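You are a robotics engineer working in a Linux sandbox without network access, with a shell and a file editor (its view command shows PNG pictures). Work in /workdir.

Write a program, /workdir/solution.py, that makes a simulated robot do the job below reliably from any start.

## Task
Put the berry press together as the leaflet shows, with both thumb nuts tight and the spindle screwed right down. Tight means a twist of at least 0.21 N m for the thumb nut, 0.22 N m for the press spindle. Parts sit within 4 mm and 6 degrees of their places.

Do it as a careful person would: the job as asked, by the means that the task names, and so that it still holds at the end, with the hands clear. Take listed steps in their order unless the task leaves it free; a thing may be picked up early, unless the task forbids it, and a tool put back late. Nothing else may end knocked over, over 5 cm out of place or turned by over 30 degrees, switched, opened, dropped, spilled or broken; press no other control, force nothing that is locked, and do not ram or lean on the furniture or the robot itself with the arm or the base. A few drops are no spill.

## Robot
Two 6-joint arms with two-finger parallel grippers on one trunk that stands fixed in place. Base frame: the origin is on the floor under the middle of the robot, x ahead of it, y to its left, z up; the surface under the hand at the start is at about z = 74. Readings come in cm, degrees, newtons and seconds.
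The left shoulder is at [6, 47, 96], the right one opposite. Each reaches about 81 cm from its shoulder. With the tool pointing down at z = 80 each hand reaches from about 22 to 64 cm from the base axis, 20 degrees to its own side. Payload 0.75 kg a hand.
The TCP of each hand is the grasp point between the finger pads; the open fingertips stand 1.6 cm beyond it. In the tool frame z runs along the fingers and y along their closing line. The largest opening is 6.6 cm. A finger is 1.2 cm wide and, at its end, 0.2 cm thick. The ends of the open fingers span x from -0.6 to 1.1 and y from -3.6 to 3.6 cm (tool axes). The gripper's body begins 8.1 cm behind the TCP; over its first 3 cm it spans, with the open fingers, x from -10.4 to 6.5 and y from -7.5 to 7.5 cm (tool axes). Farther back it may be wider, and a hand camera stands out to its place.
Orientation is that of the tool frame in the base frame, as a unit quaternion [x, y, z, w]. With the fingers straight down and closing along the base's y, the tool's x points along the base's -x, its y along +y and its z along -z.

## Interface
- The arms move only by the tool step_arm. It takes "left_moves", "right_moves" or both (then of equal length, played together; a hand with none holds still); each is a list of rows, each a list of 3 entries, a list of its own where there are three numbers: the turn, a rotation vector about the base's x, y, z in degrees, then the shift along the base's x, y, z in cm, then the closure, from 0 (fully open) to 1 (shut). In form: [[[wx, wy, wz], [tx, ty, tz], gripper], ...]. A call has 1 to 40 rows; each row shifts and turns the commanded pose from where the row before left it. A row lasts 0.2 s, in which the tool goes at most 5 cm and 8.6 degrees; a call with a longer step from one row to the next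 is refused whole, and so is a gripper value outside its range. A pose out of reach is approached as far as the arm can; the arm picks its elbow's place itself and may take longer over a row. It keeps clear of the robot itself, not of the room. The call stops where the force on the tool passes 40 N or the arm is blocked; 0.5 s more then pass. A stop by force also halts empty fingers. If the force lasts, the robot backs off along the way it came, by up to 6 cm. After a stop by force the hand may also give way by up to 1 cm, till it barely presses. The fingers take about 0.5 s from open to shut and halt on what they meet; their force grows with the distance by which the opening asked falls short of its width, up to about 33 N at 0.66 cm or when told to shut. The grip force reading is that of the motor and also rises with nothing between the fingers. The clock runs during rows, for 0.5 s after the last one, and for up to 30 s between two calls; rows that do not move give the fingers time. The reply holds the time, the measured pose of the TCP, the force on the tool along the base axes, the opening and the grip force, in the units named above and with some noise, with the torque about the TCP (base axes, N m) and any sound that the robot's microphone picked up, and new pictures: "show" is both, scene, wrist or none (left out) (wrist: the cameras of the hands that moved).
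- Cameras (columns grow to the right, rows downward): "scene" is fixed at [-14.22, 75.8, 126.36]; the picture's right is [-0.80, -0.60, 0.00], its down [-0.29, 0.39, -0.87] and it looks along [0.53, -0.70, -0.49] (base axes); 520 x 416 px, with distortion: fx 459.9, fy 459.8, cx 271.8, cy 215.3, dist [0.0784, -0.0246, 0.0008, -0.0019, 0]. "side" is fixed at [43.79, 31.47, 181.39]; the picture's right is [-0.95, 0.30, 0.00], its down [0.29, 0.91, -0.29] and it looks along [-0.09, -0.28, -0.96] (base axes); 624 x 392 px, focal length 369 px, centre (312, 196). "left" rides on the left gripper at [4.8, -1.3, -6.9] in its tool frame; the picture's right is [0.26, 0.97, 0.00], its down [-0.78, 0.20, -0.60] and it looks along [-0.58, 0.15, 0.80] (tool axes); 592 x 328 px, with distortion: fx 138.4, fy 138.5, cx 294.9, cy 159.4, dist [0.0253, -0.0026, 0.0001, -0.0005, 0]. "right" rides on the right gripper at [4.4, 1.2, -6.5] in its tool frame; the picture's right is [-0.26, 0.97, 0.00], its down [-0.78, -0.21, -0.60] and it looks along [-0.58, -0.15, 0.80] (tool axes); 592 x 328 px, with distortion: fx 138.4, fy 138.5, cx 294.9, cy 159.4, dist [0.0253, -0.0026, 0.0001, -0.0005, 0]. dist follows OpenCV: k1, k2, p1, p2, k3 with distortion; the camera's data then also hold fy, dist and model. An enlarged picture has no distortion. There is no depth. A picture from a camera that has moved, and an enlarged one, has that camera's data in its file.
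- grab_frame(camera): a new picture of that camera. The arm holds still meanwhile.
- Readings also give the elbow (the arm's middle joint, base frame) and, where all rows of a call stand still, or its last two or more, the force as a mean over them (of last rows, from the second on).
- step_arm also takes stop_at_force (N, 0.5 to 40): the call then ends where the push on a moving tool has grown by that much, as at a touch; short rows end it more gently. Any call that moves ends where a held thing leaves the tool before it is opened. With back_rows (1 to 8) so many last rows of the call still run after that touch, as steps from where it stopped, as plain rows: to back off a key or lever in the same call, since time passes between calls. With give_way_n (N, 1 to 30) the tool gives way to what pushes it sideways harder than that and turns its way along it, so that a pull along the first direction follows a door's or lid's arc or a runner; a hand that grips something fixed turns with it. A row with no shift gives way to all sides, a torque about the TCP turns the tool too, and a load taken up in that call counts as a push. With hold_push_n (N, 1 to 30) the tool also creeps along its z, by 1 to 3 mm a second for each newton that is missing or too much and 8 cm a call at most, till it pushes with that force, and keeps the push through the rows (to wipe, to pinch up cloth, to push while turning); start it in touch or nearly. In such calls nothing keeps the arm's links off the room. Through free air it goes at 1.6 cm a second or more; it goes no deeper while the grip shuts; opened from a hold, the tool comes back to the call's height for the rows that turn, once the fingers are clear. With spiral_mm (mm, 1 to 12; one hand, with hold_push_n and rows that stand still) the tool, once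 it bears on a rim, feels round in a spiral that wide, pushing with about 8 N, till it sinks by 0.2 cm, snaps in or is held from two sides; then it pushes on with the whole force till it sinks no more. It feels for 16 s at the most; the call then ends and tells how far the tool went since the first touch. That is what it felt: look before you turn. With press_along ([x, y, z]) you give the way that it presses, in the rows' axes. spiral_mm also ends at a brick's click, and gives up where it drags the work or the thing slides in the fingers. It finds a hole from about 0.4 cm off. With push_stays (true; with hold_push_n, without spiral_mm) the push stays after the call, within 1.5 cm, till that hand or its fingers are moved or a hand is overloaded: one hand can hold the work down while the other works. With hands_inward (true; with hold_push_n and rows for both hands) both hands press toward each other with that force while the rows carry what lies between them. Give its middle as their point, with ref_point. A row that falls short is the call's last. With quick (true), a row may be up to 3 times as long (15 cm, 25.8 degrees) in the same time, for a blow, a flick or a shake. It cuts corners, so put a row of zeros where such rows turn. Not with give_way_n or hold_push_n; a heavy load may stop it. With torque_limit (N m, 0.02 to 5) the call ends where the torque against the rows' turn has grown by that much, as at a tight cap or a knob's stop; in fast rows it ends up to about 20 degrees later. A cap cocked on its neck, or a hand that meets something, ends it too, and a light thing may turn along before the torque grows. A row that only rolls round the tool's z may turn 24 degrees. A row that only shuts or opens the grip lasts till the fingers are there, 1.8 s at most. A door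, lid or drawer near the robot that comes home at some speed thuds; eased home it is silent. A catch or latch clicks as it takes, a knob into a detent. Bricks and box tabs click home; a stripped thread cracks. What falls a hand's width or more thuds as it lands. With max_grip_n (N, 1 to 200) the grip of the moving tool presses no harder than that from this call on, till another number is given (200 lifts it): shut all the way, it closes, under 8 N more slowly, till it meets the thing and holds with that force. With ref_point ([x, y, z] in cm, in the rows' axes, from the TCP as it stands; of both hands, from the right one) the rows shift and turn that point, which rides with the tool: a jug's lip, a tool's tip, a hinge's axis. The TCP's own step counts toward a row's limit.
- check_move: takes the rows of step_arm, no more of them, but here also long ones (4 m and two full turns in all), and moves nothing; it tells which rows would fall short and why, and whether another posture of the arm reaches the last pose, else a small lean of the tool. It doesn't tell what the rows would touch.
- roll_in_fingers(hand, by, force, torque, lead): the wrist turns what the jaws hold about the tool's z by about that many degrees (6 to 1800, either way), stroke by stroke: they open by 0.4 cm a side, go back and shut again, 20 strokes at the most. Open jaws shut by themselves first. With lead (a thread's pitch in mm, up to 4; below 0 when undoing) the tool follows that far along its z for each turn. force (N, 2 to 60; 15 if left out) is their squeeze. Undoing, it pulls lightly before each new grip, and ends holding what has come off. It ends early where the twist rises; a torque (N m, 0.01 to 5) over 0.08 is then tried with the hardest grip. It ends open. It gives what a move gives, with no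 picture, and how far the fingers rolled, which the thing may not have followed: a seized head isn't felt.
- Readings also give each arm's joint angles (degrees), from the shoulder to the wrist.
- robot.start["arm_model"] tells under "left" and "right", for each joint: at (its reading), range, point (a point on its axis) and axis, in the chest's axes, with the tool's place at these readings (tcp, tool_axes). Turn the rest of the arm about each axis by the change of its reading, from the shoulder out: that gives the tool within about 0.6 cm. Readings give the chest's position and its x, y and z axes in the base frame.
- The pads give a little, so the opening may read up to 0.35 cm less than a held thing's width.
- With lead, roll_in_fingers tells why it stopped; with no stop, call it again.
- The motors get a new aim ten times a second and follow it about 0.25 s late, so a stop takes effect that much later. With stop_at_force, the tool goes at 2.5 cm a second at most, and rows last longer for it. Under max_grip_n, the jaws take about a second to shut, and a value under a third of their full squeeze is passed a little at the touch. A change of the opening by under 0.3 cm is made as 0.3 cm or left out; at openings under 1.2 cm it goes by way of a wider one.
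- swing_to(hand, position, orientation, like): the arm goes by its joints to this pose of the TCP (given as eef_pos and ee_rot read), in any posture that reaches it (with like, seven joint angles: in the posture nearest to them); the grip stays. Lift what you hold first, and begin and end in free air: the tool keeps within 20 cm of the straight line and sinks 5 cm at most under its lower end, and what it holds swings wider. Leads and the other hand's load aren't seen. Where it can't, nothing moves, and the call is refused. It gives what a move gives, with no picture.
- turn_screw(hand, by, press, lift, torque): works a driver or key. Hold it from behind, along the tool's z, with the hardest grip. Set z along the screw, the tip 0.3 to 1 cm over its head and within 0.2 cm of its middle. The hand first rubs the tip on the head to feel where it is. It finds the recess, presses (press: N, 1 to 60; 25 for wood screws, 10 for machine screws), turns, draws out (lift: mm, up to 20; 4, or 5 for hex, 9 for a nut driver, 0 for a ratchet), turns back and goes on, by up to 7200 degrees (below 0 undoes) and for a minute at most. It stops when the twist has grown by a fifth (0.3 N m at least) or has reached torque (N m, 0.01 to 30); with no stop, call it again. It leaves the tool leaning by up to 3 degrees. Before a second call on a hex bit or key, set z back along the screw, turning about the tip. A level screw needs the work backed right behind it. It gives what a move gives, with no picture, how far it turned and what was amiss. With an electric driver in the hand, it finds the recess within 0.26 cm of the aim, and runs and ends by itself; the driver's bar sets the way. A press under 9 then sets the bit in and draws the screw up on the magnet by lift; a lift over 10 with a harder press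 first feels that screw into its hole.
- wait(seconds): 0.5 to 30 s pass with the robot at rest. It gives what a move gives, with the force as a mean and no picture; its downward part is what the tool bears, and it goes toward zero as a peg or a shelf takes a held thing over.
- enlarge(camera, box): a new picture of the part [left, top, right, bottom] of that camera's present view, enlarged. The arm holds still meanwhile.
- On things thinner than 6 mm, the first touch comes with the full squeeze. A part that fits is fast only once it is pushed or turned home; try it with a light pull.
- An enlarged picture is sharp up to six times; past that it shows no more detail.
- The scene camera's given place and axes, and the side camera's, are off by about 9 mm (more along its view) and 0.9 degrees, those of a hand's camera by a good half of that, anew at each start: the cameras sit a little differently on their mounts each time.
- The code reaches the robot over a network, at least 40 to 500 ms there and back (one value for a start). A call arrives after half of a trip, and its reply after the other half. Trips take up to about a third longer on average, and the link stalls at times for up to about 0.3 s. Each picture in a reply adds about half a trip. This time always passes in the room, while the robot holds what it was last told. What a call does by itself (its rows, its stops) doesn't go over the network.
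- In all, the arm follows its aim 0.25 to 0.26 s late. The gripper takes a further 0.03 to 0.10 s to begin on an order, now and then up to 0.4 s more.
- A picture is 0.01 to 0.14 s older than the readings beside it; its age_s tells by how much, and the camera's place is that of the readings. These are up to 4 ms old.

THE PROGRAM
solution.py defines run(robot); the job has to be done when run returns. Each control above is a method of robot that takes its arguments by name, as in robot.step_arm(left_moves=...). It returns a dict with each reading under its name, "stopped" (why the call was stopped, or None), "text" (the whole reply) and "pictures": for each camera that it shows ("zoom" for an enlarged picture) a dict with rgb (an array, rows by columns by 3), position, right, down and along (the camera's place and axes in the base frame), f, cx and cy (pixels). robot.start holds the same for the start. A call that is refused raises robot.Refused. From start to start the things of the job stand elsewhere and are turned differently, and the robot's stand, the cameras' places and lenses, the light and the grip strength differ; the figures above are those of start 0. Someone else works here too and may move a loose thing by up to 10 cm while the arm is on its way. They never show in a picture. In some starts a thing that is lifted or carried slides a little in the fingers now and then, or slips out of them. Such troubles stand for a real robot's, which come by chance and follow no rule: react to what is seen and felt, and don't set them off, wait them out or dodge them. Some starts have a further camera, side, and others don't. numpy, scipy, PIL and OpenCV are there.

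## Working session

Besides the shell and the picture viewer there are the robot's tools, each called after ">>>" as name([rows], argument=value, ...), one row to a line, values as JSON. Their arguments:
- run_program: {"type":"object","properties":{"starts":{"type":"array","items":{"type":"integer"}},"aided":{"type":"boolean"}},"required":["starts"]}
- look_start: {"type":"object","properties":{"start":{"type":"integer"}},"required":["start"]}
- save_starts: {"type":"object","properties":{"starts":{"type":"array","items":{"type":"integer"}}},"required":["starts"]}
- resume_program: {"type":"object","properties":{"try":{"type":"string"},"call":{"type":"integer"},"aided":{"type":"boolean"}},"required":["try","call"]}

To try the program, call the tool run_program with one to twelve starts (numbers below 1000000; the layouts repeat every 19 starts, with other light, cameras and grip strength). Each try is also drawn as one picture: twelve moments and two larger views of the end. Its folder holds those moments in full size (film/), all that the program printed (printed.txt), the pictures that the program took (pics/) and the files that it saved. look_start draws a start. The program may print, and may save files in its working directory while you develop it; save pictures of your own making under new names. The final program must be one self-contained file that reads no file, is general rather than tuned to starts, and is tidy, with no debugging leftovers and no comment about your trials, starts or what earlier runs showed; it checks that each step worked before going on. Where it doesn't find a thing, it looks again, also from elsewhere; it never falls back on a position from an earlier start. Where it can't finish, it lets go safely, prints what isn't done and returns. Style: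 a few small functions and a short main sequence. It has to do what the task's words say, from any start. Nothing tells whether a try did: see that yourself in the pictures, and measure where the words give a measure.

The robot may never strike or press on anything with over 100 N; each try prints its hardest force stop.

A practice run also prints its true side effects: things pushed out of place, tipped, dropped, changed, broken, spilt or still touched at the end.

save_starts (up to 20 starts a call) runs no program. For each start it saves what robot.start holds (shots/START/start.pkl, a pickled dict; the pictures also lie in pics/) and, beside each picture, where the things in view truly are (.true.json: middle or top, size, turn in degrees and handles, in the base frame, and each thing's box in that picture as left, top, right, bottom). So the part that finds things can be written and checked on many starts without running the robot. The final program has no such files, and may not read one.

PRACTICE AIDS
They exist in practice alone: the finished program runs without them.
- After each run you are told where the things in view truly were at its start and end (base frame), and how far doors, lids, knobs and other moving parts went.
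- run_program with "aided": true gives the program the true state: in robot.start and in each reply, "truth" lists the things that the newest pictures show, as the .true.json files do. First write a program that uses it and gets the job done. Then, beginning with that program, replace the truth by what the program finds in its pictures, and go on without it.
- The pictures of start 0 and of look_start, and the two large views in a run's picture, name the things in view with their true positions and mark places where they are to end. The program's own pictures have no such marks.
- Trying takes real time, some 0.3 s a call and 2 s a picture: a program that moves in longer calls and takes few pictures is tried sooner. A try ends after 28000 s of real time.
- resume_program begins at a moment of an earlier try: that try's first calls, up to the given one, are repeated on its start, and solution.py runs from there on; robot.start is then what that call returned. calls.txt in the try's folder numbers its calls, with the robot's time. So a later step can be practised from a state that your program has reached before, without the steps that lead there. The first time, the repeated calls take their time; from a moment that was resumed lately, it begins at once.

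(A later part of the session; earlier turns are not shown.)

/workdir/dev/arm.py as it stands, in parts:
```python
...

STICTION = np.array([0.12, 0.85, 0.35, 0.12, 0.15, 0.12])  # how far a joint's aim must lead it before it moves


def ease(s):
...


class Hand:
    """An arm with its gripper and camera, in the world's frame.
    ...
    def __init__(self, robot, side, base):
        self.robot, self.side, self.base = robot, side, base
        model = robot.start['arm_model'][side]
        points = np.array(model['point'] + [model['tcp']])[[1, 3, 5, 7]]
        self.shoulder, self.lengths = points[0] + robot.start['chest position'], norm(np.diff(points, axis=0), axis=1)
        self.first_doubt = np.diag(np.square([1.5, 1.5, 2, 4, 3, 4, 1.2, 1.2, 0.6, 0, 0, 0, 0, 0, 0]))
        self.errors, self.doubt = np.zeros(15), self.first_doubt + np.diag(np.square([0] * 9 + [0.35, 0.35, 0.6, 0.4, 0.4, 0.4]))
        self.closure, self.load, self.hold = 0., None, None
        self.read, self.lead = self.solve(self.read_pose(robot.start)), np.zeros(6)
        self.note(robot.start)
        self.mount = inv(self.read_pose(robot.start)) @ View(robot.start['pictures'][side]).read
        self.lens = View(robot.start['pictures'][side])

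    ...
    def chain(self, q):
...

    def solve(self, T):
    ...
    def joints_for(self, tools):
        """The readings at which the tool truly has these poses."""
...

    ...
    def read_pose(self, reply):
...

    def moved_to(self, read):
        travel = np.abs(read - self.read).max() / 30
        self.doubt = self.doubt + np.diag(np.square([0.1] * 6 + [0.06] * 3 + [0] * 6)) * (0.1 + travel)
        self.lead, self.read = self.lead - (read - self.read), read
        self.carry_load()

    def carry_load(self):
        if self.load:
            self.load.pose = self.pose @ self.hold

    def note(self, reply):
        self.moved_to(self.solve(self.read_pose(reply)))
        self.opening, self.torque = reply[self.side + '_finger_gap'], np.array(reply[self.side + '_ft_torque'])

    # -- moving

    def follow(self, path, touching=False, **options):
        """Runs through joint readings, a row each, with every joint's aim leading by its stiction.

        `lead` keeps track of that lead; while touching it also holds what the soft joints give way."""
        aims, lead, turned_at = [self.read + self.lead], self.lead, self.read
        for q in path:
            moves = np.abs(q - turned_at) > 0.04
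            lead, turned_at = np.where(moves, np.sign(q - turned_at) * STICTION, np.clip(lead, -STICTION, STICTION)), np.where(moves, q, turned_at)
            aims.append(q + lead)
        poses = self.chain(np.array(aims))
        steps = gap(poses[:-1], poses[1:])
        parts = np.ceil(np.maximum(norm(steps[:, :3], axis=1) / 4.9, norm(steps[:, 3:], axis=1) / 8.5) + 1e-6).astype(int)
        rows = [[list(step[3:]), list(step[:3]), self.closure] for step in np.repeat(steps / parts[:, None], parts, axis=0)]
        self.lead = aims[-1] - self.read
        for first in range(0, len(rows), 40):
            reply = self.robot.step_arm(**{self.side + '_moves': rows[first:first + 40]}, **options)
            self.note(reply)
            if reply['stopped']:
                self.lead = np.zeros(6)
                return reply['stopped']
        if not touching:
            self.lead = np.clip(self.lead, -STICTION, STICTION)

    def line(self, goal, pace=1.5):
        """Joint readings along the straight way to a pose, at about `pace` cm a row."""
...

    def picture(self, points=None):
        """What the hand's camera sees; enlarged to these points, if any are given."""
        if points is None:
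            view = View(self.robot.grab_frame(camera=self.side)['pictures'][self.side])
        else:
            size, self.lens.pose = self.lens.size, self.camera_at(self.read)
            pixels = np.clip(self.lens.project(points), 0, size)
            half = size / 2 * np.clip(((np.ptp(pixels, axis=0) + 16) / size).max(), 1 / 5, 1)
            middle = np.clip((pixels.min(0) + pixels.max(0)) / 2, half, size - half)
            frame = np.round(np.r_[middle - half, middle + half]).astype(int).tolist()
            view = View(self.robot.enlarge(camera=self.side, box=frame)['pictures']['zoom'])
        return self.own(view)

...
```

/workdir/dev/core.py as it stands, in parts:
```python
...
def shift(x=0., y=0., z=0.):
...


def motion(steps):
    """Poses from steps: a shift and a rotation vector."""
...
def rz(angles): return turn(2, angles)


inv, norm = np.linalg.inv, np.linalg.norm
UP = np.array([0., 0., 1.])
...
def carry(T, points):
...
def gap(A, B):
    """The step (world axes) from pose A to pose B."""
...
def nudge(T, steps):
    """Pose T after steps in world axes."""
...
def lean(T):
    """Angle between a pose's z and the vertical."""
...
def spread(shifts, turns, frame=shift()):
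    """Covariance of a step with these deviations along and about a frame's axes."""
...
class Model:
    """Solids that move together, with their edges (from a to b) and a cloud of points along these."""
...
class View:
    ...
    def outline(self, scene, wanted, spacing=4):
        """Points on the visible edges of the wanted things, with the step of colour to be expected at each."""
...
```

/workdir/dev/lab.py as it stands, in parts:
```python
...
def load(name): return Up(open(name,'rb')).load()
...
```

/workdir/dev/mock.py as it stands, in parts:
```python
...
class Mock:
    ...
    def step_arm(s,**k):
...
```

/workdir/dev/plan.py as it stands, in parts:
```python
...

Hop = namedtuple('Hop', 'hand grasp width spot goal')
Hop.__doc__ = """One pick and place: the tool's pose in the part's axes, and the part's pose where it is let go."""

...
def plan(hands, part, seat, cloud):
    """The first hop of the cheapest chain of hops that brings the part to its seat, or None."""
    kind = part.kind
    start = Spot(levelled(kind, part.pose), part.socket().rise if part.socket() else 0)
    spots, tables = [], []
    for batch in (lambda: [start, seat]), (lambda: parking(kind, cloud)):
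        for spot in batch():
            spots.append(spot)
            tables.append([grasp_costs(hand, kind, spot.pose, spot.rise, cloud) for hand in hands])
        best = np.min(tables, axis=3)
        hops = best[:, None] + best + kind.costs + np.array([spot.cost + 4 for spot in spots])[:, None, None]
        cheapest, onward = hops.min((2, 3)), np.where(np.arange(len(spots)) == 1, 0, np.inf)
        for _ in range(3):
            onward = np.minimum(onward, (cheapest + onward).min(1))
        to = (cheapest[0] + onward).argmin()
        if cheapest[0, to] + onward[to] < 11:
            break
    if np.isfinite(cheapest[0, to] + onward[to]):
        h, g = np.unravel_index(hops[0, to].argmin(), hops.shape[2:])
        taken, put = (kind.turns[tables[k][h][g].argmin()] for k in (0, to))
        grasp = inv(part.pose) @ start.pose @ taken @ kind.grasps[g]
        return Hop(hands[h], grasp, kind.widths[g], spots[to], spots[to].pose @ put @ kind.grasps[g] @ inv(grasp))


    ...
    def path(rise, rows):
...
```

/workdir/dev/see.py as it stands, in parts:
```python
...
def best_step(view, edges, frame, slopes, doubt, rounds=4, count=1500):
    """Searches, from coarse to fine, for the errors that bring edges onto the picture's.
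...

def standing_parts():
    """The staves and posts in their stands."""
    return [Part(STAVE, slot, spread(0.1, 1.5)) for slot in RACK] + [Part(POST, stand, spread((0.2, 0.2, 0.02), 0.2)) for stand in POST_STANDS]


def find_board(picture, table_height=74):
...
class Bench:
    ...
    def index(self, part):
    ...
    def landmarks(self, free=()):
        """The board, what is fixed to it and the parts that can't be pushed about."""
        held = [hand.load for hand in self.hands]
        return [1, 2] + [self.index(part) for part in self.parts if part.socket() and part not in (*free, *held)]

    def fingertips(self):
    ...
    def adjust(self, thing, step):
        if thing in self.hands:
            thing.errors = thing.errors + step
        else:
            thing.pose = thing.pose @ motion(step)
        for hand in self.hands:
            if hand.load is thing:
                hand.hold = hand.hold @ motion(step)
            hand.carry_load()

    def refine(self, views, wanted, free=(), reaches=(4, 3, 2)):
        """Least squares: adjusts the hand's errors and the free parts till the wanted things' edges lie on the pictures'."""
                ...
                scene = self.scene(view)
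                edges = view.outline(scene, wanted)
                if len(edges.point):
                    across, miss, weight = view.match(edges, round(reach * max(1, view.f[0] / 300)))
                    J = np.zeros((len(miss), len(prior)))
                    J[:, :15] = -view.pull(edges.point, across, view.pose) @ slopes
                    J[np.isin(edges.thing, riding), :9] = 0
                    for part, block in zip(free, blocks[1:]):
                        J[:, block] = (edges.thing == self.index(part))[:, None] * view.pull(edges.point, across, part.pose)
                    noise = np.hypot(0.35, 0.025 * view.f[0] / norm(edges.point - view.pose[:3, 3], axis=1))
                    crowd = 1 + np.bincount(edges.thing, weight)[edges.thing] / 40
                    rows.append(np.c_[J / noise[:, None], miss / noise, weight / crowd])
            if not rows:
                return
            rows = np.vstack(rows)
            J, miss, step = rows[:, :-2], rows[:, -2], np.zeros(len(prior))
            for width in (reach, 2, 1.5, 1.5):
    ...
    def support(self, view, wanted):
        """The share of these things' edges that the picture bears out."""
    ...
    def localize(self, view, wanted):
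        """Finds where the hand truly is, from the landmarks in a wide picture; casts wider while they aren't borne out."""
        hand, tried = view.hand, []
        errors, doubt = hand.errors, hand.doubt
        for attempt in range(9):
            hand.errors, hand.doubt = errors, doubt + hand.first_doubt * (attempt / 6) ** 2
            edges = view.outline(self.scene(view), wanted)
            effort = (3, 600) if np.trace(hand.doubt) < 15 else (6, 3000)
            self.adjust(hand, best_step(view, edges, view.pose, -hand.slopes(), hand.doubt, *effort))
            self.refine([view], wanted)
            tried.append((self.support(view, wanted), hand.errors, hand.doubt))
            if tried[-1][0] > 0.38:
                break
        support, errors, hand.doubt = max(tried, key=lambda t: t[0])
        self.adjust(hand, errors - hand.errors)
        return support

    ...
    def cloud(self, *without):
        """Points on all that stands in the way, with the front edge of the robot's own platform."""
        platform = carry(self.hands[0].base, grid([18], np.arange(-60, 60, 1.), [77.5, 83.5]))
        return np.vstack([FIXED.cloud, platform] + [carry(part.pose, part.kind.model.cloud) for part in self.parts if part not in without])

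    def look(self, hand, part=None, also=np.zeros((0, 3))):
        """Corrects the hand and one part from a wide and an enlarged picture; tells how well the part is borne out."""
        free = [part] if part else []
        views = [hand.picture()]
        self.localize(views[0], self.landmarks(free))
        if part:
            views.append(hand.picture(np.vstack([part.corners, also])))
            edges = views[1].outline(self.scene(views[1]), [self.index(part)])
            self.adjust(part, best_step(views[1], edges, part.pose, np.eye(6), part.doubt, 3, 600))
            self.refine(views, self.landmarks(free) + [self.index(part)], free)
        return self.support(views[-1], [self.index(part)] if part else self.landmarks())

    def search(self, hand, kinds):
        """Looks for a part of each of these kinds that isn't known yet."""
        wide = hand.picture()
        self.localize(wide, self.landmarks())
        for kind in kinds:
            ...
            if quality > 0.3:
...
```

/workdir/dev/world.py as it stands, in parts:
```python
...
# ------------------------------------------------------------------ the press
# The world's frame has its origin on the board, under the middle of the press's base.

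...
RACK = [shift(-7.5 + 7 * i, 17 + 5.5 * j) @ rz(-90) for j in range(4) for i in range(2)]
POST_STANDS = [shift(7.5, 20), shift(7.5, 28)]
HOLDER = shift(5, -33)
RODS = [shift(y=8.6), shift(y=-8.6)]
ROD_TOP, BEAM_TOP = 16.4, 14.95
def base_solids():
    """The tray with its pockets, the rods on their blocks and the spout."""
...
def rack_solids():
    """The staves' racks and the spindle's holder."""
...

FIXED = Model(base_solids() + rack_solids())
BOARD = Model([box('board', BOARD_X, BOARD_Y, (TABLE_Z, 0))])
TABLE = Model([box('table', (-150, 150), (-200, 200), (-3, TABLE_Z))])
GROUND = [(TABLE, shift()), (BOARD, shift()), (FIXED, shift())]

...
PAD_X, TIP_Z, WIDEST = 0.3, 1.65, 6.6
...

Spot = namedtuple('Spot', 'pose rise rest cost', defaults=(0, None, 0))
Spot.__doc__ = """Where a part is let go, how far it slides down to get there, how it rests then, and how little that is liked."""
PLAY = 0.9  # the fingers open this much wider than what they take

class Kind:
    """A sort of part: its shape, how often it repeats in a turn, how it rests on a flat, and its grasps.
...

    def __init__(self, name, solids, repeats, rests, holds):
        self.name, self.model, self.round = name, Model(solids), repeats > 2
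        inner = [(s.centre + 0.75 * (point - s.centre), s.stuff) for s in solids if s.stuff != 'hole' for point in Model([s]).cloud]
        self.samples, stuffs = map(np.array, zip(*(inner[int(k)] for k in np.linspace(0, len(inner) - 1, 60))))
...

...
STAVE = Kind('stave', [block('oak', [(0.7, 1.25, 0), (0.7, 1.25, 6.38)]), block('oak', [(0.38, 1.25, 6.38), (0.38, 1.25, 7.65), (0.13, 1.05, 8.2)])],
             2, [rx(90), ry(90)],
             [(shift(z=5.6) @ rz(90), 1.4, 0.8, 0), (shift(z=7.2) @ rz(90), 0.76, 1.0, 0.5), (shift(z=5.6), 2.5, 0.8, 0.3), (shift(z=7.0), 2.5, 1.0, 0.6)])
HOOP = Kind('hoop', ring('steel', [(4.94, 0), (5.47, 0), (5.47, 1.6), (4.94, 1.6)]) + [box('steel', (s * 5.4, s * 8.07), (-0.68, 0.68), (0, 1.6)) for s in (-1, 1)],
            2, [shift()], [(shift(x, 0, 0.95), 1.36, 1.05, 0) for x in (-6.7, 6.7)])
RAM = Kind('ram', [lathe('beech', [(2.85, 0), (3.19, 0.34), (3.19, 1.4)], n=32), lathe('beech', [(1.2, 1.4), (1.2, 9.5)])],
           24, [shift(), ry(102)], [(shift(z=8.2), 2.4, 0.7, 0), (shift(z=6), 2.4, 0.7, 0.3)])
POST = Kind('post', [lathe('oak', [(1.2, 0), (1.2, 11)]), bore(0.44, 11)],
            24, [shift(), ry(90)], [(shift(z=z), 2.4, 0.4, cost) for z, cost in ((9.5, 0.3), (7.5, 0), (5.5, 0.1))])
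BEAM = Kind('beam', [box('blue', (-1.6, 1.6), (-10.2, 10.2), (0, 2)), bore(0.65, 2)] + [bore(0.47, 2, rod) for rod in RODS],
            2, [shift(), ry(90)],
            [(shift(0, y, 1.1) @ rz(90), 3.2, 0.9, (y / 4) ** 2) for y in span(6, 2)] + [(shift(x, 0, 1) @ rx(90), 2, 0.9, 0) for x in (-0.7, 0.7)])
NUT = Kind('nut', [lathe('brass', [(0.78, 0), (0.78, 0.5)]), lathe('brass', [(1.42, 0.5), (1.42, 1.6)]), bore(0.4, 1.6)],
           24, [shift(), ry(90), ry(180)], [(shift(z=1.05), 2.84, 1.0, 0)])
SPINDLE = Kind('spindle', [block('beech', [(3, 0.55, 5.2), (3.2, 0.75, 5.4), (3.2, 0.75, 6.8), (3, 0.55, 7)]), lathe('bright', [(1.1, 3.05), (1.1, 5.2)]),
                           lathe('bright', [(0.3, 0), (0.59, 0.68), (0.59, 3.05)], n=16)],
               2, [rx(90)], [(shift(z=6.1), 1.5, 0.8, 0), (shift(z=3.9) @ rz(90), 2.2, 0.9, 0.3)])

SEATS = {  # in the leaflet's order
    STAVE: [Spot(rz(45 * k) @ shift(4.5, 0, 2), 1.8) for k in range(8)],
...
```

>>> run_program(starts=[1], aided=true)

```text
start 1: the program ran to its end; ended at 131 s after 85 calls; force stops 0; side effects: none; picture: runs/012_start1/film.png
truly, at the start (base frame, cm): oak stave middle [37.5, 19.0, 79.3], turned -90.0 degrees; oak stave middle [37.5, 24.5, 79.3], turned -90.0 degrees; oak stave middle [37.5, 30.0, 79.3], turned -90.0 degrees; oak stave middle [37.5, 35.5, 79.3], turned -90.0 degrees; oak stave middle [44.5, 19.0, 79.3], turned -90.0 degrees; oak stave middle [44.5, 24.5, 79.3], turned -90.0 degrees; oak stave middle [44.5, 30.0, 79.3], turned -90.0 degrees; oak stave middle [44.5, 35.5, 79.3], turned -90.0 degrees; basket hoop middle [40.5, -18.5, 76.0], turned -90.0 degrees; press ram middle [37.2, -30.8, 79.9], turned 46.0 degrees; press beam middle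 [30.2, 4.3, 76.2], turned -93.0 degrees; hollow post middle [52.5, 22.0, 80.7], turned -90.0 degrees; hollow post middle [52.5, 30.0, 80.7], turned -90.0 degrees; thumb nut middle [25.0, -12.4, 75.3], turned 88.0 degrees; thumb nut middle [24.6, -30.8, 75.0], turned -88.0 degrees; press spindle middle [46.2, -29.6, 76.3], turned 161.0 degrees
truly, at the end (base frame, cm): oak stave middle [37.5, 19.0, 79.3], turned -90.0 degrees; oak stave middle [37.5, 24.5, 79.3], turned -90.0 degrees; oak stave middle [37.5, 30.0, 79.3], turned -90.0 degrees; oak stave middle [37.5, 35.5, 79.3], turned -90.0 degrees; oak stave middle [44.5, 19.0, 79.3], turned -90.0 degrees; oak stave middle [44.5, 24.5, 79.3], turned -90.0 degrees; oak stave middle [44.5, 30.0, 79.3], turned -90.0 degrees; oak stave middle [44.5, 35.5, 79.3], turned -90.0 degrees; basket hoop middle [40.5, -18.5, 76.0], turned -90.0 degrees; press ram middle [37.2, -30.8, 79.9], turned 46.0 degrees; press beam middle [30.2, 4.3, 76.2], turned -93.0 degrees; hollow post middle [52.5, 22.0, 80.7], turned -90.0 degrees; hollow post middle [52.5, 30.0, 80.7], turned -90.0 degrees; thumb nut middle [25.0, -12.4, 75.3], turned 88.0 degrees; thumb nut middle [24.6, -30.8, 75.0], turned -88.0 degrees; press spindle middle [46.2, -29.6, 76.3], turned 161.0 degrees
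```

```bash
cd /workdir/dev && cat > t14.py <<'P'
import pickle,sys; from arm import *
np.set_printoptions(precision=2,suppress=True,linewidth=220,sign=' ',floatmode='fixed')
class R: pass
R.start,D=pickle.load(open('/workdir/runs/012_start1/d.pkl','rb'))
k=int(sys.argv[1]); h=Hand(R,('left','right')[k],shift())
c0,q0=D[0][k][:2]
for d in D:
    c,q,F,M=d[k]
    J=gap(h.chain(q)@shift(z=-20),h.chain(q+.01*np.eye(6))@shift(z=-20))*100
    tau=-np.r_[J[:3,:3]@F*.573,J[3:,3:]@M]
    print((c-c0)[:5],(q-q0)[:5],tau[:5],'slop',((q-c)[1:3]+tau[1:3]/2.3))
P
python t14.py 0
```

```text
[ 0.00  0.00  0.00  0.00  0.00] [ 0.00  0.00  0.00  0.00  0.00] [ 0.12  1.84 -0.64  0.07 -0.21] slop [ 0.78  0.37]
[ 0.00  0.00  0.00  0.00  0.30] [ 0.03  0.01  0.04  0.04 -0.38] [ 0.22  0.75  0.82  0.08 -0.28] slop [ 0.32  1.05]
[ 0.00  0.00  0.00  0.00  0.60] [ 0.02  0.22 -0.32  0.29  0.50] [ 0.02  1.31 -0.97  0.08  0.23] slop [ 0.77 -0.10]
[ 0.00  0.00  0.00  0.00  0.90] [ 0.07  0.27 -0.53  0.07  0.85] [ 0.23  1.20 -1.09 -0.05  0.21] slop [ 0.77 -0.35]
[ 0.00  0.00  0.00  0.00  1.20] [ 0.06  0.14 -0.03  0.09  0.52] [ 0.21  0.43  1.02  0.02 -0.26] slop [ 0.31  1.06]
[ 0.00  0.00  0.00  0.00  0.90] [ 0.06  0.17 -0.07  0.09  0.52] [ 0.12  0.75  0.05 -0.05 -0.01] slop [ 0.48  0.60]
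[ 0.00  0.00  0.00  0.00  0.60] [ 0.07  0.22 -0.18  0.21  0.57] [ 0.03  1.09 -0.23  0.10 -0.24] slop [ 0.67  0.37]
[ 0.00  0.00  0.00  0.00  0.30] [ 0.05  0.17 -0.01  0.33 -0.23] [ 0.13  0.89  0.38  0.10 -0.20] slop [ 0.54  0.80]
[ 0.00  0.00  0.00  0.00  0.00] [ 0.06  0.20 -0.09  0.32 -0.19] [ 0.00  1.13 -0.51  0.06  0.07] slop [ 0.67  0.34]
[ 0.00  0.00  0.00  0.30  0.00] [ 0.07  0.22 -0.13  0.32 -0.17] [ 0.05  0.68 -0.20 -0.00  0.12] slop [ 0.50  0.43]
[ 0.00  0.00  0.00  0.60  0.00] [ 0.15  0.23 -0.15  0.16 -0.44] [ 0.16  0.53  0.43  0.11  0.03] slop [ 0.45  0.69]
[ 0.00  0.00  0.00  0.90  0.00] [ 0.11  0.36 -0.49  1.11 -0.10] [ 0.03  0.99 -0.28 -0.00 -0.26] slop [ 0.77  0.03]
[ 0.00  0.00  0.00  0.60  0.00] [ 0.11  0.28 -0.32  1.10 -0.31] [-0.09  1.03 -0.04  0.06 -0.09] slop [ 0.71  0.31]
[ 0.00  0.00  0.00  0.30  0.00] [ 0.11  0.37 -0.49  0.99 -0.14] [-0.12  0.93  0.19 -0.06 -0.16] slop [ 0.76  0.24]
[ 0.00  0.00  0.00  0.00  0.00] [ 0.07  0.34 -0.42  0.11 -0.39] [ 0.08  0.76  0.78 -0.06 -0.27] slop [ 0.65  0.57]
[ 0.20  0.00  0.00  0.00  0.00] [ 0.14  0.22 -0.03  0.44 -0.62] [-0.10  0.64 -0.06  0.08  0.27] slop [ 0.48  0.59]
[ 0.40  0.00  0.00  0.00  0.00] [ 0.16  0.40 -0.44  0.54 -0.24] [ 0.24  1.22 -0.89  0.00  0.25] slop [ 0.91 -0.17]
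[ 0.60  0.00  0.00  0.00  0.00] [ 0.50  0.35 -0.31  0.49 -0.36] [-0.00  0.94 -0.48 -0.07  0.22] slop [ 0.75  0.13]
[ 0.40  0.00  0.00  0.00  0.00] [ 0.50  0.49 -0.59  0.32 -0.01] [-0.12  0.60 -0.68 -0.11  0.10] slop [ 0.73 -0.24]
[ 0.20  0.00  0.00  0.00  0.00] [ 0.48  0.40 -0.65  0.42 -0.07] [-0.17  1.13 -1.04 -0.03  0.30] slop [ 0.88 -0.46]
[ 0.00  0.00  0.00  0.00  0.00] [ 0.25  0.52 -0.91  0.33  0.19] [-0.12  1.42 -0.76  0.07  0.23] slop [ 1.13 -0.60]
[ 0.00  0.30  0.00  0.00  0.00] [ 0.28  0.48 -0.75  0.33 -0.19] [-0.15  1.47  1.05  0.07 -0.28] slop [ 0.80  0.35]
[ 0.00  0.60  0.00  0.00  0.00] [ 0.24  0.69 -0.60  0.48 -0.15] [-0.21  1.19  0.03 -0.02  0.12] slop [ 0.59  0.06]
[ 0.00  0.90  0.00  0.00  0.00] [ 0.25  1.23 -0.91  0.18  0.15] [-0.01  1.32 -0.35 -0.10  0.28] slop [ 0.89 -0.41]
[ 0.00  1.20  0.00  0.00  0.00] [ 0.26  1.38 -0.75  0.18 -0.02] [-0.09  1.71  0.56 -0.04  0.25] slop [ 0.91  0.14]
[ 0.00  1.50  0.00  0.00  0.00] [ 0.24  1.51 -0.80  0.22 -0.23] [-0.11  1.79  1.16 -0.03 -0.27] slop [ 0.77  0.36]
[ 0.00  1.80  0.00  0.00  0.00] [ 0.27  1.66 -0.27  0.04 -0.56] [-0.12  1.45  1.16 -0.05 -0.25] slop [ 0.47  0.88]
[ 0.00  2.10  0.00  0.00  0.00] [ 0.24  1.89 -0.34  0.16 -0.49] [ 0.05  1.38  0.47 -0.04  0.02] slop [ 0.38  0.51]
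[ 0.00  2.40  0.00  0.00  0.00] [ 0.25  1.96  0.30  0.12 -0.69] [ 0.09  1.36  1.12  0.01 -0.21] slop [ 0.14  1.43]
[ 0.00  2.70  0.00  0.00  0.00] [ 0.26  2.35  0.33  0.19 -0.52] [ 0.05  1.22 -0.11 -0.10  0.08] slop [ 0.17  0.93]
[ 0.00  3.00  0.00  0.00  0.00] [ 0.21  2.86  0.18  0.16 -0.40] [ 0.06  1.42  0.01 -0.10  0.23] slop [ 0.47  0.83]
[ 0.00  2.70  0.00  0.00  0.00] [ 0.26  2.92 -0.10  0.21 -0.17] [-0.03  1.07 -0.73  0.03  0.12] slop [ 0.67  0.23]
[ 0.00  2.40  0.00  0.00  0.00] [ 0.22  3.06 -1.01  0.35  0.48] [-0.10  1.04 -1.06  0.02  0.28] slop [ 1.10 -0.83]
[ 0.00  2.10  0.00  0.00  0.00] [ 0.20  3.04 -1.07  0.46  0.24] [-0.15  0.06  0.44  0.07 -0.23] slop [ 0.95 -0.23]
[ 0.00  1.80  0.00  0.00  0.00] [ 0.23  2.97 -0.97  0.40  0.31] [-0.08 -0.63 -0.60  0.06  0.28] slop [ 0.88 -0.58]
[ 0.00  1.50  0.00  0.00  0.00] [ 0.19  2.98 -0.93  0.44  0.02] [ 0.08 -1.80  0.66 -0.05 -0.23] slop [ 0.68  0.01]
[ 0.00  1.20  0.00  0.00  0.00] [ 0.19  2.87 -0.68  0.45 -0.13] [ 0.07 -2.84 -0.12 -0.06  0.23] slop [ 0.42 -0.08]
[ 0.00  0.90  0.00  0.00  0.00] [ 0.19  2.82 -0.75  0.42  0.13] [-0.32 -3.44 -0.43  0.04  0.29] slop [ 0.41 -0.29]
[ 0.00  0.60  0.00  0.00  0.00] [ 0.24  2.24 -0.48  0.33  0.05] [-0.26 -2.88  0.62  0.06 -0.23] slop [ 0.38  0.44]
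[ 0.00  0.30  0.00  0.00  0.00] [ 0.22  1.96 -0.26  0.26 -0.36] [ 0.06 -2.81  0.54 -0.07 -0.22] slop [ 0.42  0.62]
[ 0.00  0.00  0.00  0.00  0.00] [ 0.21  1.53 -0.05  0.22 -0.52] [-0.16 -2.94  0.48  0.03 -0.20] slop [ 0.24  0.80]
[ 0.00  0.00  0.30  0.00  0.00] [ 0.22  1.36  0.74  0.26 -1.13] [ 0.03 -2.92  0.66  0.03 -0.27] slop [ 0.07  1.38]
[ 0.00  0.00  0.60  0.00  0.00] [ 0.19  1.25  0.95  0.36 -0.96] [-0.14 -2.96  0.26  0.08  0.08] slop [-0.05  1.11]
[ 0.00  0.00  0.90  0.00  0.00] [ 0.17  1.24  1.14  0.46 -0.79] [-0.16 -3.05  0.37  0.09  0.07] slop [-0.10  1.05]
[ 0.00  0.00  1.20  0.00  0.00] [ 0.20  1.23  1.40  0.42 -0.78] [-0.28 -2.59  0.68  0.07 -0.24] slop [ 0.09  1.14]
[ 0.00  0.00  1.50  0.00  0.00] [ 0.13  1.21  1.37  0.39 -0.52] [-0.17 -2.39 -0.44 -0.09  0.30] slop [ 0.16  0.33]
[ 0.00  0.00  1.80  0.00  0.00] [ 0.17  1.18  1.77  0.38 -0.63] [-0.10 -2.17  0.50  0.09 -0.23] slop [ 0.22  0.83]
[ 0.00  0.00  2.10  0.00  0.00] [ 0.13  1.03  2.28  0.16 -0.43] [ 0.00 -1.99 -0.69 -0.08  0.28] slop [ 0.15  0.52]
[ 0.00  0.00  1.80  0.00  0.00] [ 0.15  1.14  1.44  0.13  0.04] [-0.18 -1.15 -1.34  0.01  0.26] slop [ 0.63 -0.30]
[ 0.00  0.00  1.50  0.00  0.00] [ 0.18  1.06  1.48  0.03 -0.16] [-0.03 -1.02 -1.07  0.08  0.02] slop [ 0.60  0.17]
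[ 0.00  0.00  1.20  0.00  0.00] [ 0.13  1.03  1.17  0.24 -0.16] [-0.11 -0.99 -1.18  0.03  0.01] slop [ 0.58  0.11]
[ 0.00  0.00  0.90  0.00  0.00] [ 0.11  0.97  1.21  0.26 -0.25] [-0.00 -1.67 -0.93  0.08  0.00] slop [ 0.23  0.56]
[ 0.00  0.00  0.60  0.00  0.00] [ 0.19  0.98  0.84  0.04 -0.51] [-0.01 -1.53  0.00  0.04 -0.24] slop [ 0.30  0.89]
[ 0.00  0.00  0.30  0.00  0.00] [ 0.13  1.06  0.35  0.19 -0.08] [ 0.01 -1.43 -1.20  0.03  0.18] slop [ 0.42  0.18]
[ 0.00  0.00  0.00  0.00  0.00] [ 0.14  0.99 -0.03  0.20 -0.46] [-0.09 -1.46 -0.46  0.08  0.21] slop [ 0.34  0.41]
[ 0.00 -0.20  0.40  0.00  0.00] [ 0.13  0.93  0.03  0.20 -0.47] [-0.01 -1.63  0.50  0.10 -0.09] slop [ 0.41  0.50]
[ 0.00 -0.40  0.80  0.00  0.00] [ 0.15  0.95  0.76  0.22 -0.48] [-0.16 -2.24 -0.46  0.09  0.18] slop [ 0.37  0.40]
[ 0.00 -0.60  1.20  0.00  0.00] [ 0.11  0.63  1.72  0.40 -0.99] [ 0.13 -2.88  0.70  0.03 -0.30] slop [-0.03  1.47]
[ 0.00 -0.80  1.60  0.00  0.00] [ 0.14  0.66  1.63  0.30 -0.46] [-0.04 -2.73 -0.64  0.07  0.25] slop [ 0.25  0.40]
[ 0.00 -1.00  2.00  0.00  0.00] [ 0.14  0.63  1.60  0.30 -0.40] [-0.19 -2.95 -0.10  0.06  0.02] slop [ 0.33  0.20]
[ 0.00 -1.20  2.40  0.00  0.00] [ 0.14  0.13  2.55  0.28 -0.74] [ 0.02 -2.97  0.68  0.08 -0.27] slop [ 0.03  1.09]
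[ 0.00 -1.40  2.80  0.00  0.00] [ 0.14 -0.09  3.06  0.35 -0.54] [-0.15 -2.45 -0.80  0.11  0.29] slop [ 0.23  0.56]
[ 0.00 -1.20  2.40  0.00  0.00] [ 0.12  0.01  2.62  0.38 -0.31] [-0.04 -1.77 -0.60 -0.00 -0.23] slop [ 0.43  0.61]
[ 0.00 -1.00  2.00  0.00  0.00] [ 0.10 -0.06  2.37  0.45 -0.46] [-0.03 -1.52 -1.34 -0.02  0.19] slop [ 0.27  0.44]
[ 0.00 -0.80  1.60  0.00  0.00] [ 0.12 -0.10  1.53  0.35 -0.07] [-0.02 -0.41 -1.25 -0.04  0.24] slop [ 0.50  0.03]
[ 0.00 -0.60  1.20  0.00  0.00] [ 0.12 -0.00  1.21  0.12 -0.47] [ 0.08 -0.25 -0.23 -0.04  0.30] slop [ 0.47  0.56]
[ 0.00 -0.40  0.80  0.00  0.00] [ 0.08 -0.03  1.26  0.29 -0.61] [-0.02  0.02 -0.00  0.06 -0.24] slop [ 0.37  1.10]
[ 0.00 -0.20  0.40  0.00  0.00] [ 0.11 -0.00  0.85  0.21 -0.58] [-0.02  0.39 -1.20  0.05  0.26] slop [ 0.35  0.58]
[ 0.00  0.00  0.00  0.00  0.00] [ 0.10  0.35 -0.57  0.33  0.03] [-0.04  1.08 -0.27  0.07 -0.24] slop [ 0.80 -0.04]
[ 0.00  2.50  0.00  0.00  0.00] [ 0.09  2.56 -0.56  0.29 -0.06] [-0.25  1.52  0.10 -0.06 -0.01] slop [ 0.70  0.14]
[ 0.00  5.00  0.00  0.00  0.00] [ 0.10  4.51  0.63  0.41 -1.16] [-0.07  1.86  1.29  0.09 -0.23] slop [ 0.30  1.84]
[ 0.00  2.50  0.00  0.00  0.00] [ 0.04  4.67 -0.31  0.28 -0.28] [ 0.05 -3.02 -1.50 -0.05  0.26] slop [ 0.85 -0.31]
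[ 0.00  0.00  0.00  0.00  0.00] [ 0.08  2.20 -0.64  0.18 -0.11] [-0.12 -3.01 -1.29 -0.03  0.25] slop [ 0.87 -0.55]
[ 0.00  0.00  1.20  0.00  0.00] [ 0.08  1.74  0.79  0.23 -0.49] [ 0.19 -3.05  0.59  0.06 -0.23] slop [ 0.40  0.50]
[ 0.00  0.00  2.40  0.00  0.00] [ 0.02  1.72  1.90  0.27 -0.38] [ 0.09 -2.89  0.27  0.10  0.04] slop [ 0.44  0.27]
[ 0.00  0.00  1.20  0.00  0.00] [ 0.07  1.59  1.55  0.05 -0.27] [ 0.24 -3.00 -0.98 -0.06 -0.25] slop [ 0.27  0.57]
[ 0.00  0.00  0.00  0.00  0.00] [ 0.06  1.53 -0.38  0.27 -0.39] [ 0.15 -2.29 -0.26 -0.03 -0.27] slop [ 0.52  0.15]
[ 0.00  0.10  0.00  0.00  0.00] [ 0.07  1.45 -0.25  0.29 -0.58] [ 0.20 -2.19  0.61 -0.05 -0.28] slop [ 0.38  0.66]
[ 0.00  0.20  0.00  0.00  0.00] [ 0.09  1.42 -0.27  0.22 -0.39] [ 0.16 -1.61 -1.11  0.07  0.26] slop [ 0.50 -0.11]
[ 0.00  0.30  0.00  0.00  0.00] [ 0.08  1.53 -0.49  0.22 -0.28] [ 0.02 -0.89 -0.34  0.04 -0.09] slop [ 0.83  0.01]
[ 0.00  0.40  0.00  0.00  0.00] [ 0.07  1.39 -0.26  0.25 -0.52] [ 0.03 -0.91  0.25  0.10 -0.26] slop [ 0.58  0.50]
[ 0.00  0.30  0.00  0.00  0.00] [ 0.08  1.39 -0.27  0.25 -0.51] [ 0.03 -1.55  0.56  0.04 -0.21] slop [ 0.40  0.62]
[ 0.00  0.20  0.00  0.00  0.00] [ 0.08  1.33 -0.20  0.25 -0.51] [ 0.04 -1.83  0.12  0.05  0.02] slop [ 0.32  0.50]
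[ 0.00  0.10  0.00  0.00  0.00] [ 0.09  1.42 -0.52  0.19 -0.04] [-0.18 -1.44 -0.96  0.06  0.10] slop [ 0.67 -0.29]
[ 0.00  0.00  0.00  0.00  0.00] [ 0.12  1.42 -0.61  0.18  0.16] [-0.16 -1.71 -1.25  0.08  0.28] slop [ 0.66 -0.50]
```

```bash
cd /workdir
python - <<'P'
import re
s=open('/workdir/dev/arm.py').read()
s=s.replace('''STICTION = np.array([0.12, 0.85, 0.35, 0.12, 0.15, 0.12])  # how far a joint's aim must lead it before it moves
''','''STIFFNESS = 2.3                                            # of shoulder and elbow, N m per degree
STICTION = np.array([0.13, 0.95, 0.42, 0.1, 0.12, 0.1])  # how far a joint's aim must lead it before it moves
DRAG = np.array([0, -0.33, -0.03, 0, 0, 0])                # the lead in the middle of that band
''')
s=s.replace('''        self.read, self.lead = self.solve(self.read_pose(robot.start)), np.zeros(6)
        self.note(robot.start)
''','''        self.read = self.aim = self.solve(self.read_pose(robot.start))
        self.drift = 10
        self.note(robot.start)
''')
a=s.index('    def moved_to'); b=s.index('    def picture')
s=s[:a]+'''    def moved_to(self, read):
        travel = np.abs(read - self.read).max()
        self.doubt = self.doubt + np.diag(np.square([0.1] * 6 + [0.06] * 3 + [0] * 6)) * (0.05 + travel / 30)
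        self.read, self.drift = read, self.drift + (travel / 10) ** 2
        self.carry_load()

    def carry_load(self):
        if self.load:
            self.load.pose = self.pose @ self.hold

    def note(self, reply, free=True):
        """Takes a reply in. In free air the force tells how far shoulder and elbow lag, and so where the motors aim."""
        self.moved_to(self.solve(self.read_pose(reply)))
        self.opening, self.torque = reply[self.side + '_finger_gap'], np.array(reply[self.side + '_ft_torque'])
        self.force = np.array(reply.get(self.side + '_mean force', reply[self.side + '_contact_force']))
        wrists = self.chain(self.read + np.vstack([np.zeros(6), np.eye(6) / 100])) @ [0, 0, -self.lengths[2], 1]
        weight = self.load.kind.weight if self.load else 0
        self.lead = (wrists[0] - wrists[1:])[:, :3] @ (self.force + weight * UP) * np.degrees(1) / STIFFNESS * [0, 1, 1, 0, 0, 0]
        if free:
            self.drift = (self.drift + 0.05) / (self.drift + 1.05)
            self.aim = self.aim + self.drift * (self.read + self.lead - self.aim)

    # -- moving

    def leads(self, path):
        """How far the aims have to lead on this way through joint readings."""
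        reach = norm(carry(self.chain(path[-1]), [0, 0, -10])[:2] - self.shoulder[:2])
        slip, leads = np.zeros(6), []
        for step in np.diff(path, axis=0, prepend=[self.read]):
            slip = np.clip(slip + step / 0.12, -1, 1)
            leads.append((DRAG + slip * STICTION) * [1, reach / 55, 1, 1, 1, 1])
        return np.array(leads)

    def rows_to(self, aims):
        poses = self.chain(np.vstack([self.aim, aims]))
        steps, self.aim = gap(poses[:-1], poses[1:]), aims[-1]
        parts = np.ceil(np.maximum(norm(steps[:, :3], axis=1) / 4.9, norm(steps[:, 3:], axis=1) / 8.5) + 1e-6).astype(int)
        return [[list(step[3:]), list(step[:3]), self.closure] for step in np.repeat(steps / parts[:, None], parts, axis=0)]

    def send(self, rows, free, **options):
        for first in range(0, len(rows), 40):
            reply = self.robot.step_arm(**{self.side + '_moves': rows[first:first + 40]}, **options)
            self.note(reply, free and first + 40 >= len(rows))
            if reply['stopped']:
                self.aim, self.drift = self.read + self.lead, 10
                return reply['stopped']

    def follow(self, path, free=True, **options):
        """Runs through joint readings, a row each; tells why it was stopped, if it was."""
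        return self.send(self.rows_to(path + self.leads(path)) + [[[0, 0, 0], [0, 0, 0], self.closure]] * 2, free, **options)

    def line(self, goal, pace=1.5):
        """Joint readings along the straight way to a pose, at about `pace` cm a row."""
        step = gap(self.pose, goal)
        rows = int(np.ceil(max(norm(step[:3]) / pace, norm(step[3:]) / 4) + 1e-6))
        return self.joints_for(nudge(self.pose, ease(np.arange(1, rows + 1) / rows)[:, None] * step))

    def move(self, goal, within=0.3, pace=1.5):
        """Goes straight to a pose through free air; tries again while it is farther off than that."""
        for _ in range(3):
            if self.follow(self.line(goal, pace)):
                return False
            if norm(gap(self.pose, goal)[:3] * [1, 1, 0.6]) < within:
                return True
        return norm(gap(self.pose, goal)[:3]) < 0.5 + within

    def open_to(self, opening, at=None, **options):
        """Moves the fingers, with the joints at rest in the middle of their friction."""
        rows = self.rows_to((self.read if at is None else self.joints_for(at)) + self.leads(self.read[None]))
        self.closure = float(np.clip(1 - opening / WIDEST, 0, 1))
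        self.send(rows + [[[0, 0, 0], [0, 0, 0], self.closure]], False, **options)

'''+s[b:]
open('/workdir/dev/arm.py','w').write(s)

s=open('/workdir/dev/world.py').read()
s=s.replace("FIXED = Model(base_solids() + rack_solids())","STANDS = Model(rack_solids())").replace("(FIXED, shift())","(STANDS, shift())")
s=s.replace("# The world's frame has its origin on the board, under the middle of the press's base.","# The world's frame has its origin on the board, where the middle of the press's base belongs.")
s=s.replace('''Spot = namedtuple('Spot', 'pose rise rest cost', defaults=(0, None, 0))
Spot.__doc__ = """Where a part is let go, how far it slides down to get there, how it rests then, and how little that is liked."""
''','''
class Spot:
    """Where a part is let go (on the base or in the world), how far it slides down to get there, and how little that is liked."""

    def __init__(self, place, rise=0., cost=0., on=None):
        self.place, self.rise, self.cost, self.on = place, rise, cost, on

    @property
    def pose(self):
        return self.on.pose @ self.place if self.on else self.place


''')
s=s.replace('''    def __init__(self, name, solids, repeats, rests, holds):
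        self.name, self.model, self.round = name, Model(solids), repeats > 2
''','''    def __init__(self, name, weight, solids, repeats, rests, holds):
        self.name, self.weight, self.model, self.round = name, weight, Model(solids), repeats > 2
''')
for n,w in (('stave',0.2),('hoop',0.5),('ram',0.6),('post',0.3),('beam',1.5),('nut',0.2),('spindle',0.5)): s=s.replace(f"Kind('{n}', ",f"Kind('{n}', {w}, ")
a=s.index('SEATS = {')
s=s[:a]+'''BASE = Kind('base', 0, base_solids(), 1, [shift()], [(shift(), 0, 0, 0)])

SEATS = {  # on the base, in the leaflet's order: poses, and how far the part slides down
    STAVE: ([rz(45 * k) @ shift(4.5, 0, 2) for k in range(8)], 1.8),
    HOOP: ([shift(z=8.38)], 1.8),
    RAM: ([shift(z=2)], 8.2),
    POST: ([rod @ shift(z=1.95) for rod in RODS], ROD_TOP - 1.95),
    BEAM: ([shift(z=BEAM_TOP - 2)], ROD_TOP - BEAM_TOP + 2),
    NUT: ([rod @ shift(z=BEAM_TOP) for rod in RODS], ROD_TOP - BEAM_TOP),
    SPINDLE: ([shift(z=BEAM_TOP - 3.05)], 3.05)}
SOCKETS = {STAVE: [Spot(slot, 1.4) for slot in RACK], SPINDLE: [Spot(HOLDER @ shift(z=0.15) @ rz(a), 3.05) for a in range(0, 180, 20)]}


class Part:
    """doubt: the covariance of a step in the part's own axes. seat: its spot in the press, once it is there."""

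    def __init__(self, kind, pose, doubt):
        self.kind, self.pose, self.doubt, self.seat = kind, pose, 0, None
        self.loosen(doubt)

    def loosen(self, doubt):
        told = np.r_[np.ones(5), not self.kind.round]
        self.doubt = (self.doubt + doubt) * np.outer(told, told)

    @property
    def middle(self):
        return carry(self.pose, self.kind.model.middle)

    @property
    def corners(self):
        return carry(self.pose, self.kind.model.corners)

    def stands_in(self, spot):
        return norm(carry(spot.pose, self.kind.model.middle) - self.middle) < 1.5 and lean(self.pose) < 20

    def socket(self):
        """The seat or socket that the part stands in, if any."""
        return self.seat or next(filter(self.stands_in, SOCKETS.get(self.kind, [])), None)
'''
open('/workdir/dev/world.py','w').write(s)

s=open('/workdir/dev/plan.py').read()
s=s.replace('''Hop = namedtuple('Hop', 'hand grasp width spot goal')
Hop.__doc__ = """One pick and place: the tool's pose in the part's axes, and the part's pose where it is let go."""''','''Hop = namedtuple('Hop', 'hand grasp width spot turn')
Hop.__doc__ = """One pick and place: the tool's pose in the part's axes, and how the part is turned on the spot where it is let go."""''')
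s=s.replace("spots[to], spots[to].pose @ put @","spots[to], put @")
open('/workdir/dev/plan.py','w').write(s)

s=open('/workdir/dev/see.py').read()
s=s.replace('''    """The staves and posts in their stands."""
    return [Part(STAVE, slot, spread(0.1, 1.5)) for slot in RACK] + [Part(POST, stand, spread((0.2, 0.2, 0.02), 0.2)) for stand in POST_STANDS]''','''    """The base, and the staves and posts in their stands."""
    return [Part(BASE, shift(), sliding(0.1)), *(Part(STAVE, slot, spread(0.1, 1.5)) for slot in RACK), *(Part(POST, stand, sliding(0.2)) for stand in POST_STANDS)]''')
s=s.replace('''def standing_parts''','''def sliding(far):
    """The doubt of a thing that may have slid about that far."""
    return spread((far, far, 0), (0, 0, 7 * far))


def standing_parts''')
s=s.replace('''standing_parts()

    def scene''','''standing_parts()
        self.base = self.parts[0]
        self.seats = {kind: [Spot(place, rise, on=self.base) for place in places] for kind, (places, rise) in SEATS.items()}

    def scene''')
s=s.replace('''        """The board, what is fixed to it and the parts that can't be pushed about."""
        held = [hand.load for hand in self.hands]
        return [1, 2] + [self.index(part) for part in self.parts if part.socket() and part not in (*free, *held)]
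''','''        """The board, its stands, the base and the parts that stand in these."""
        held = [hand.load for hand in self.hands]
        return [1, 2, 3] + [self.index(part) for part in self.parts if part.socket() and part not in (*free, *held)]

    def riders(self, part):
        """A part with what is seated on it."""
        return [other for other in self.parts if other is part or other.seat and other.seat.on is part]
''')
s=s.replace('''            thing.pose = thing.pose @ motion(step)
''','''            move = thing.pose @ motion(step) @ inv(thing.pose)
            for part in self.riders(thing):
                part.pose = move @ part.pose
''')
s=s.replace('''                        J[:, block] = (edges.thing == self.index(part))[:, None] * view.pull''','''                        J[:, block] = np.isin(edges.thing, [*map(self.index, self.riders(part))])[:, None] * view.pull''')
s=s.replace("            self.refine([view], wanted)\n","            self.refine([view], wanted)\n")
s=s.replace("[FIXED.cloud, platform]","[STANDS.cloud, platform]")
a=s.index('    def look'); b=s.index('    def search')
s=s[:a]+'''    def track(self, view, part):
        edges = view.outline(self.scene(view), [*map(self.index, self.riders(part))])
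        self.adjust(part, best_step(view, edges, part.pose, np.eye(6), part.doubt, 3, 600))

    def look(self, hand, part=None, also=np.zeros((0, 3))):
        """Corrects the hand, the base and one part from a wide and an enlarged picture; tells how well the part is borne out."""
        free = [part] if part else []
        views = [hand.picture()]
        if self.base.doubt[0, 0] > 0.2 ** 2:
            self.track(views[0], self.base)
        self.localize(views[0], self.landmarks(free))
        if part:
            views.append(hand.picture(np.vstack([part.corners, also])))
            self.track(views[1], part)
        self.refine(views, self.landmarks(free) + [*map(self.index, free)], [self.base] + free)
        return self.support(views[-1], [self.index(part)] if part else self.landmarks())

'''+s[b:]
open('/workdir/dev/see.py','w').write(s)
P
```

```text
(no output)
```

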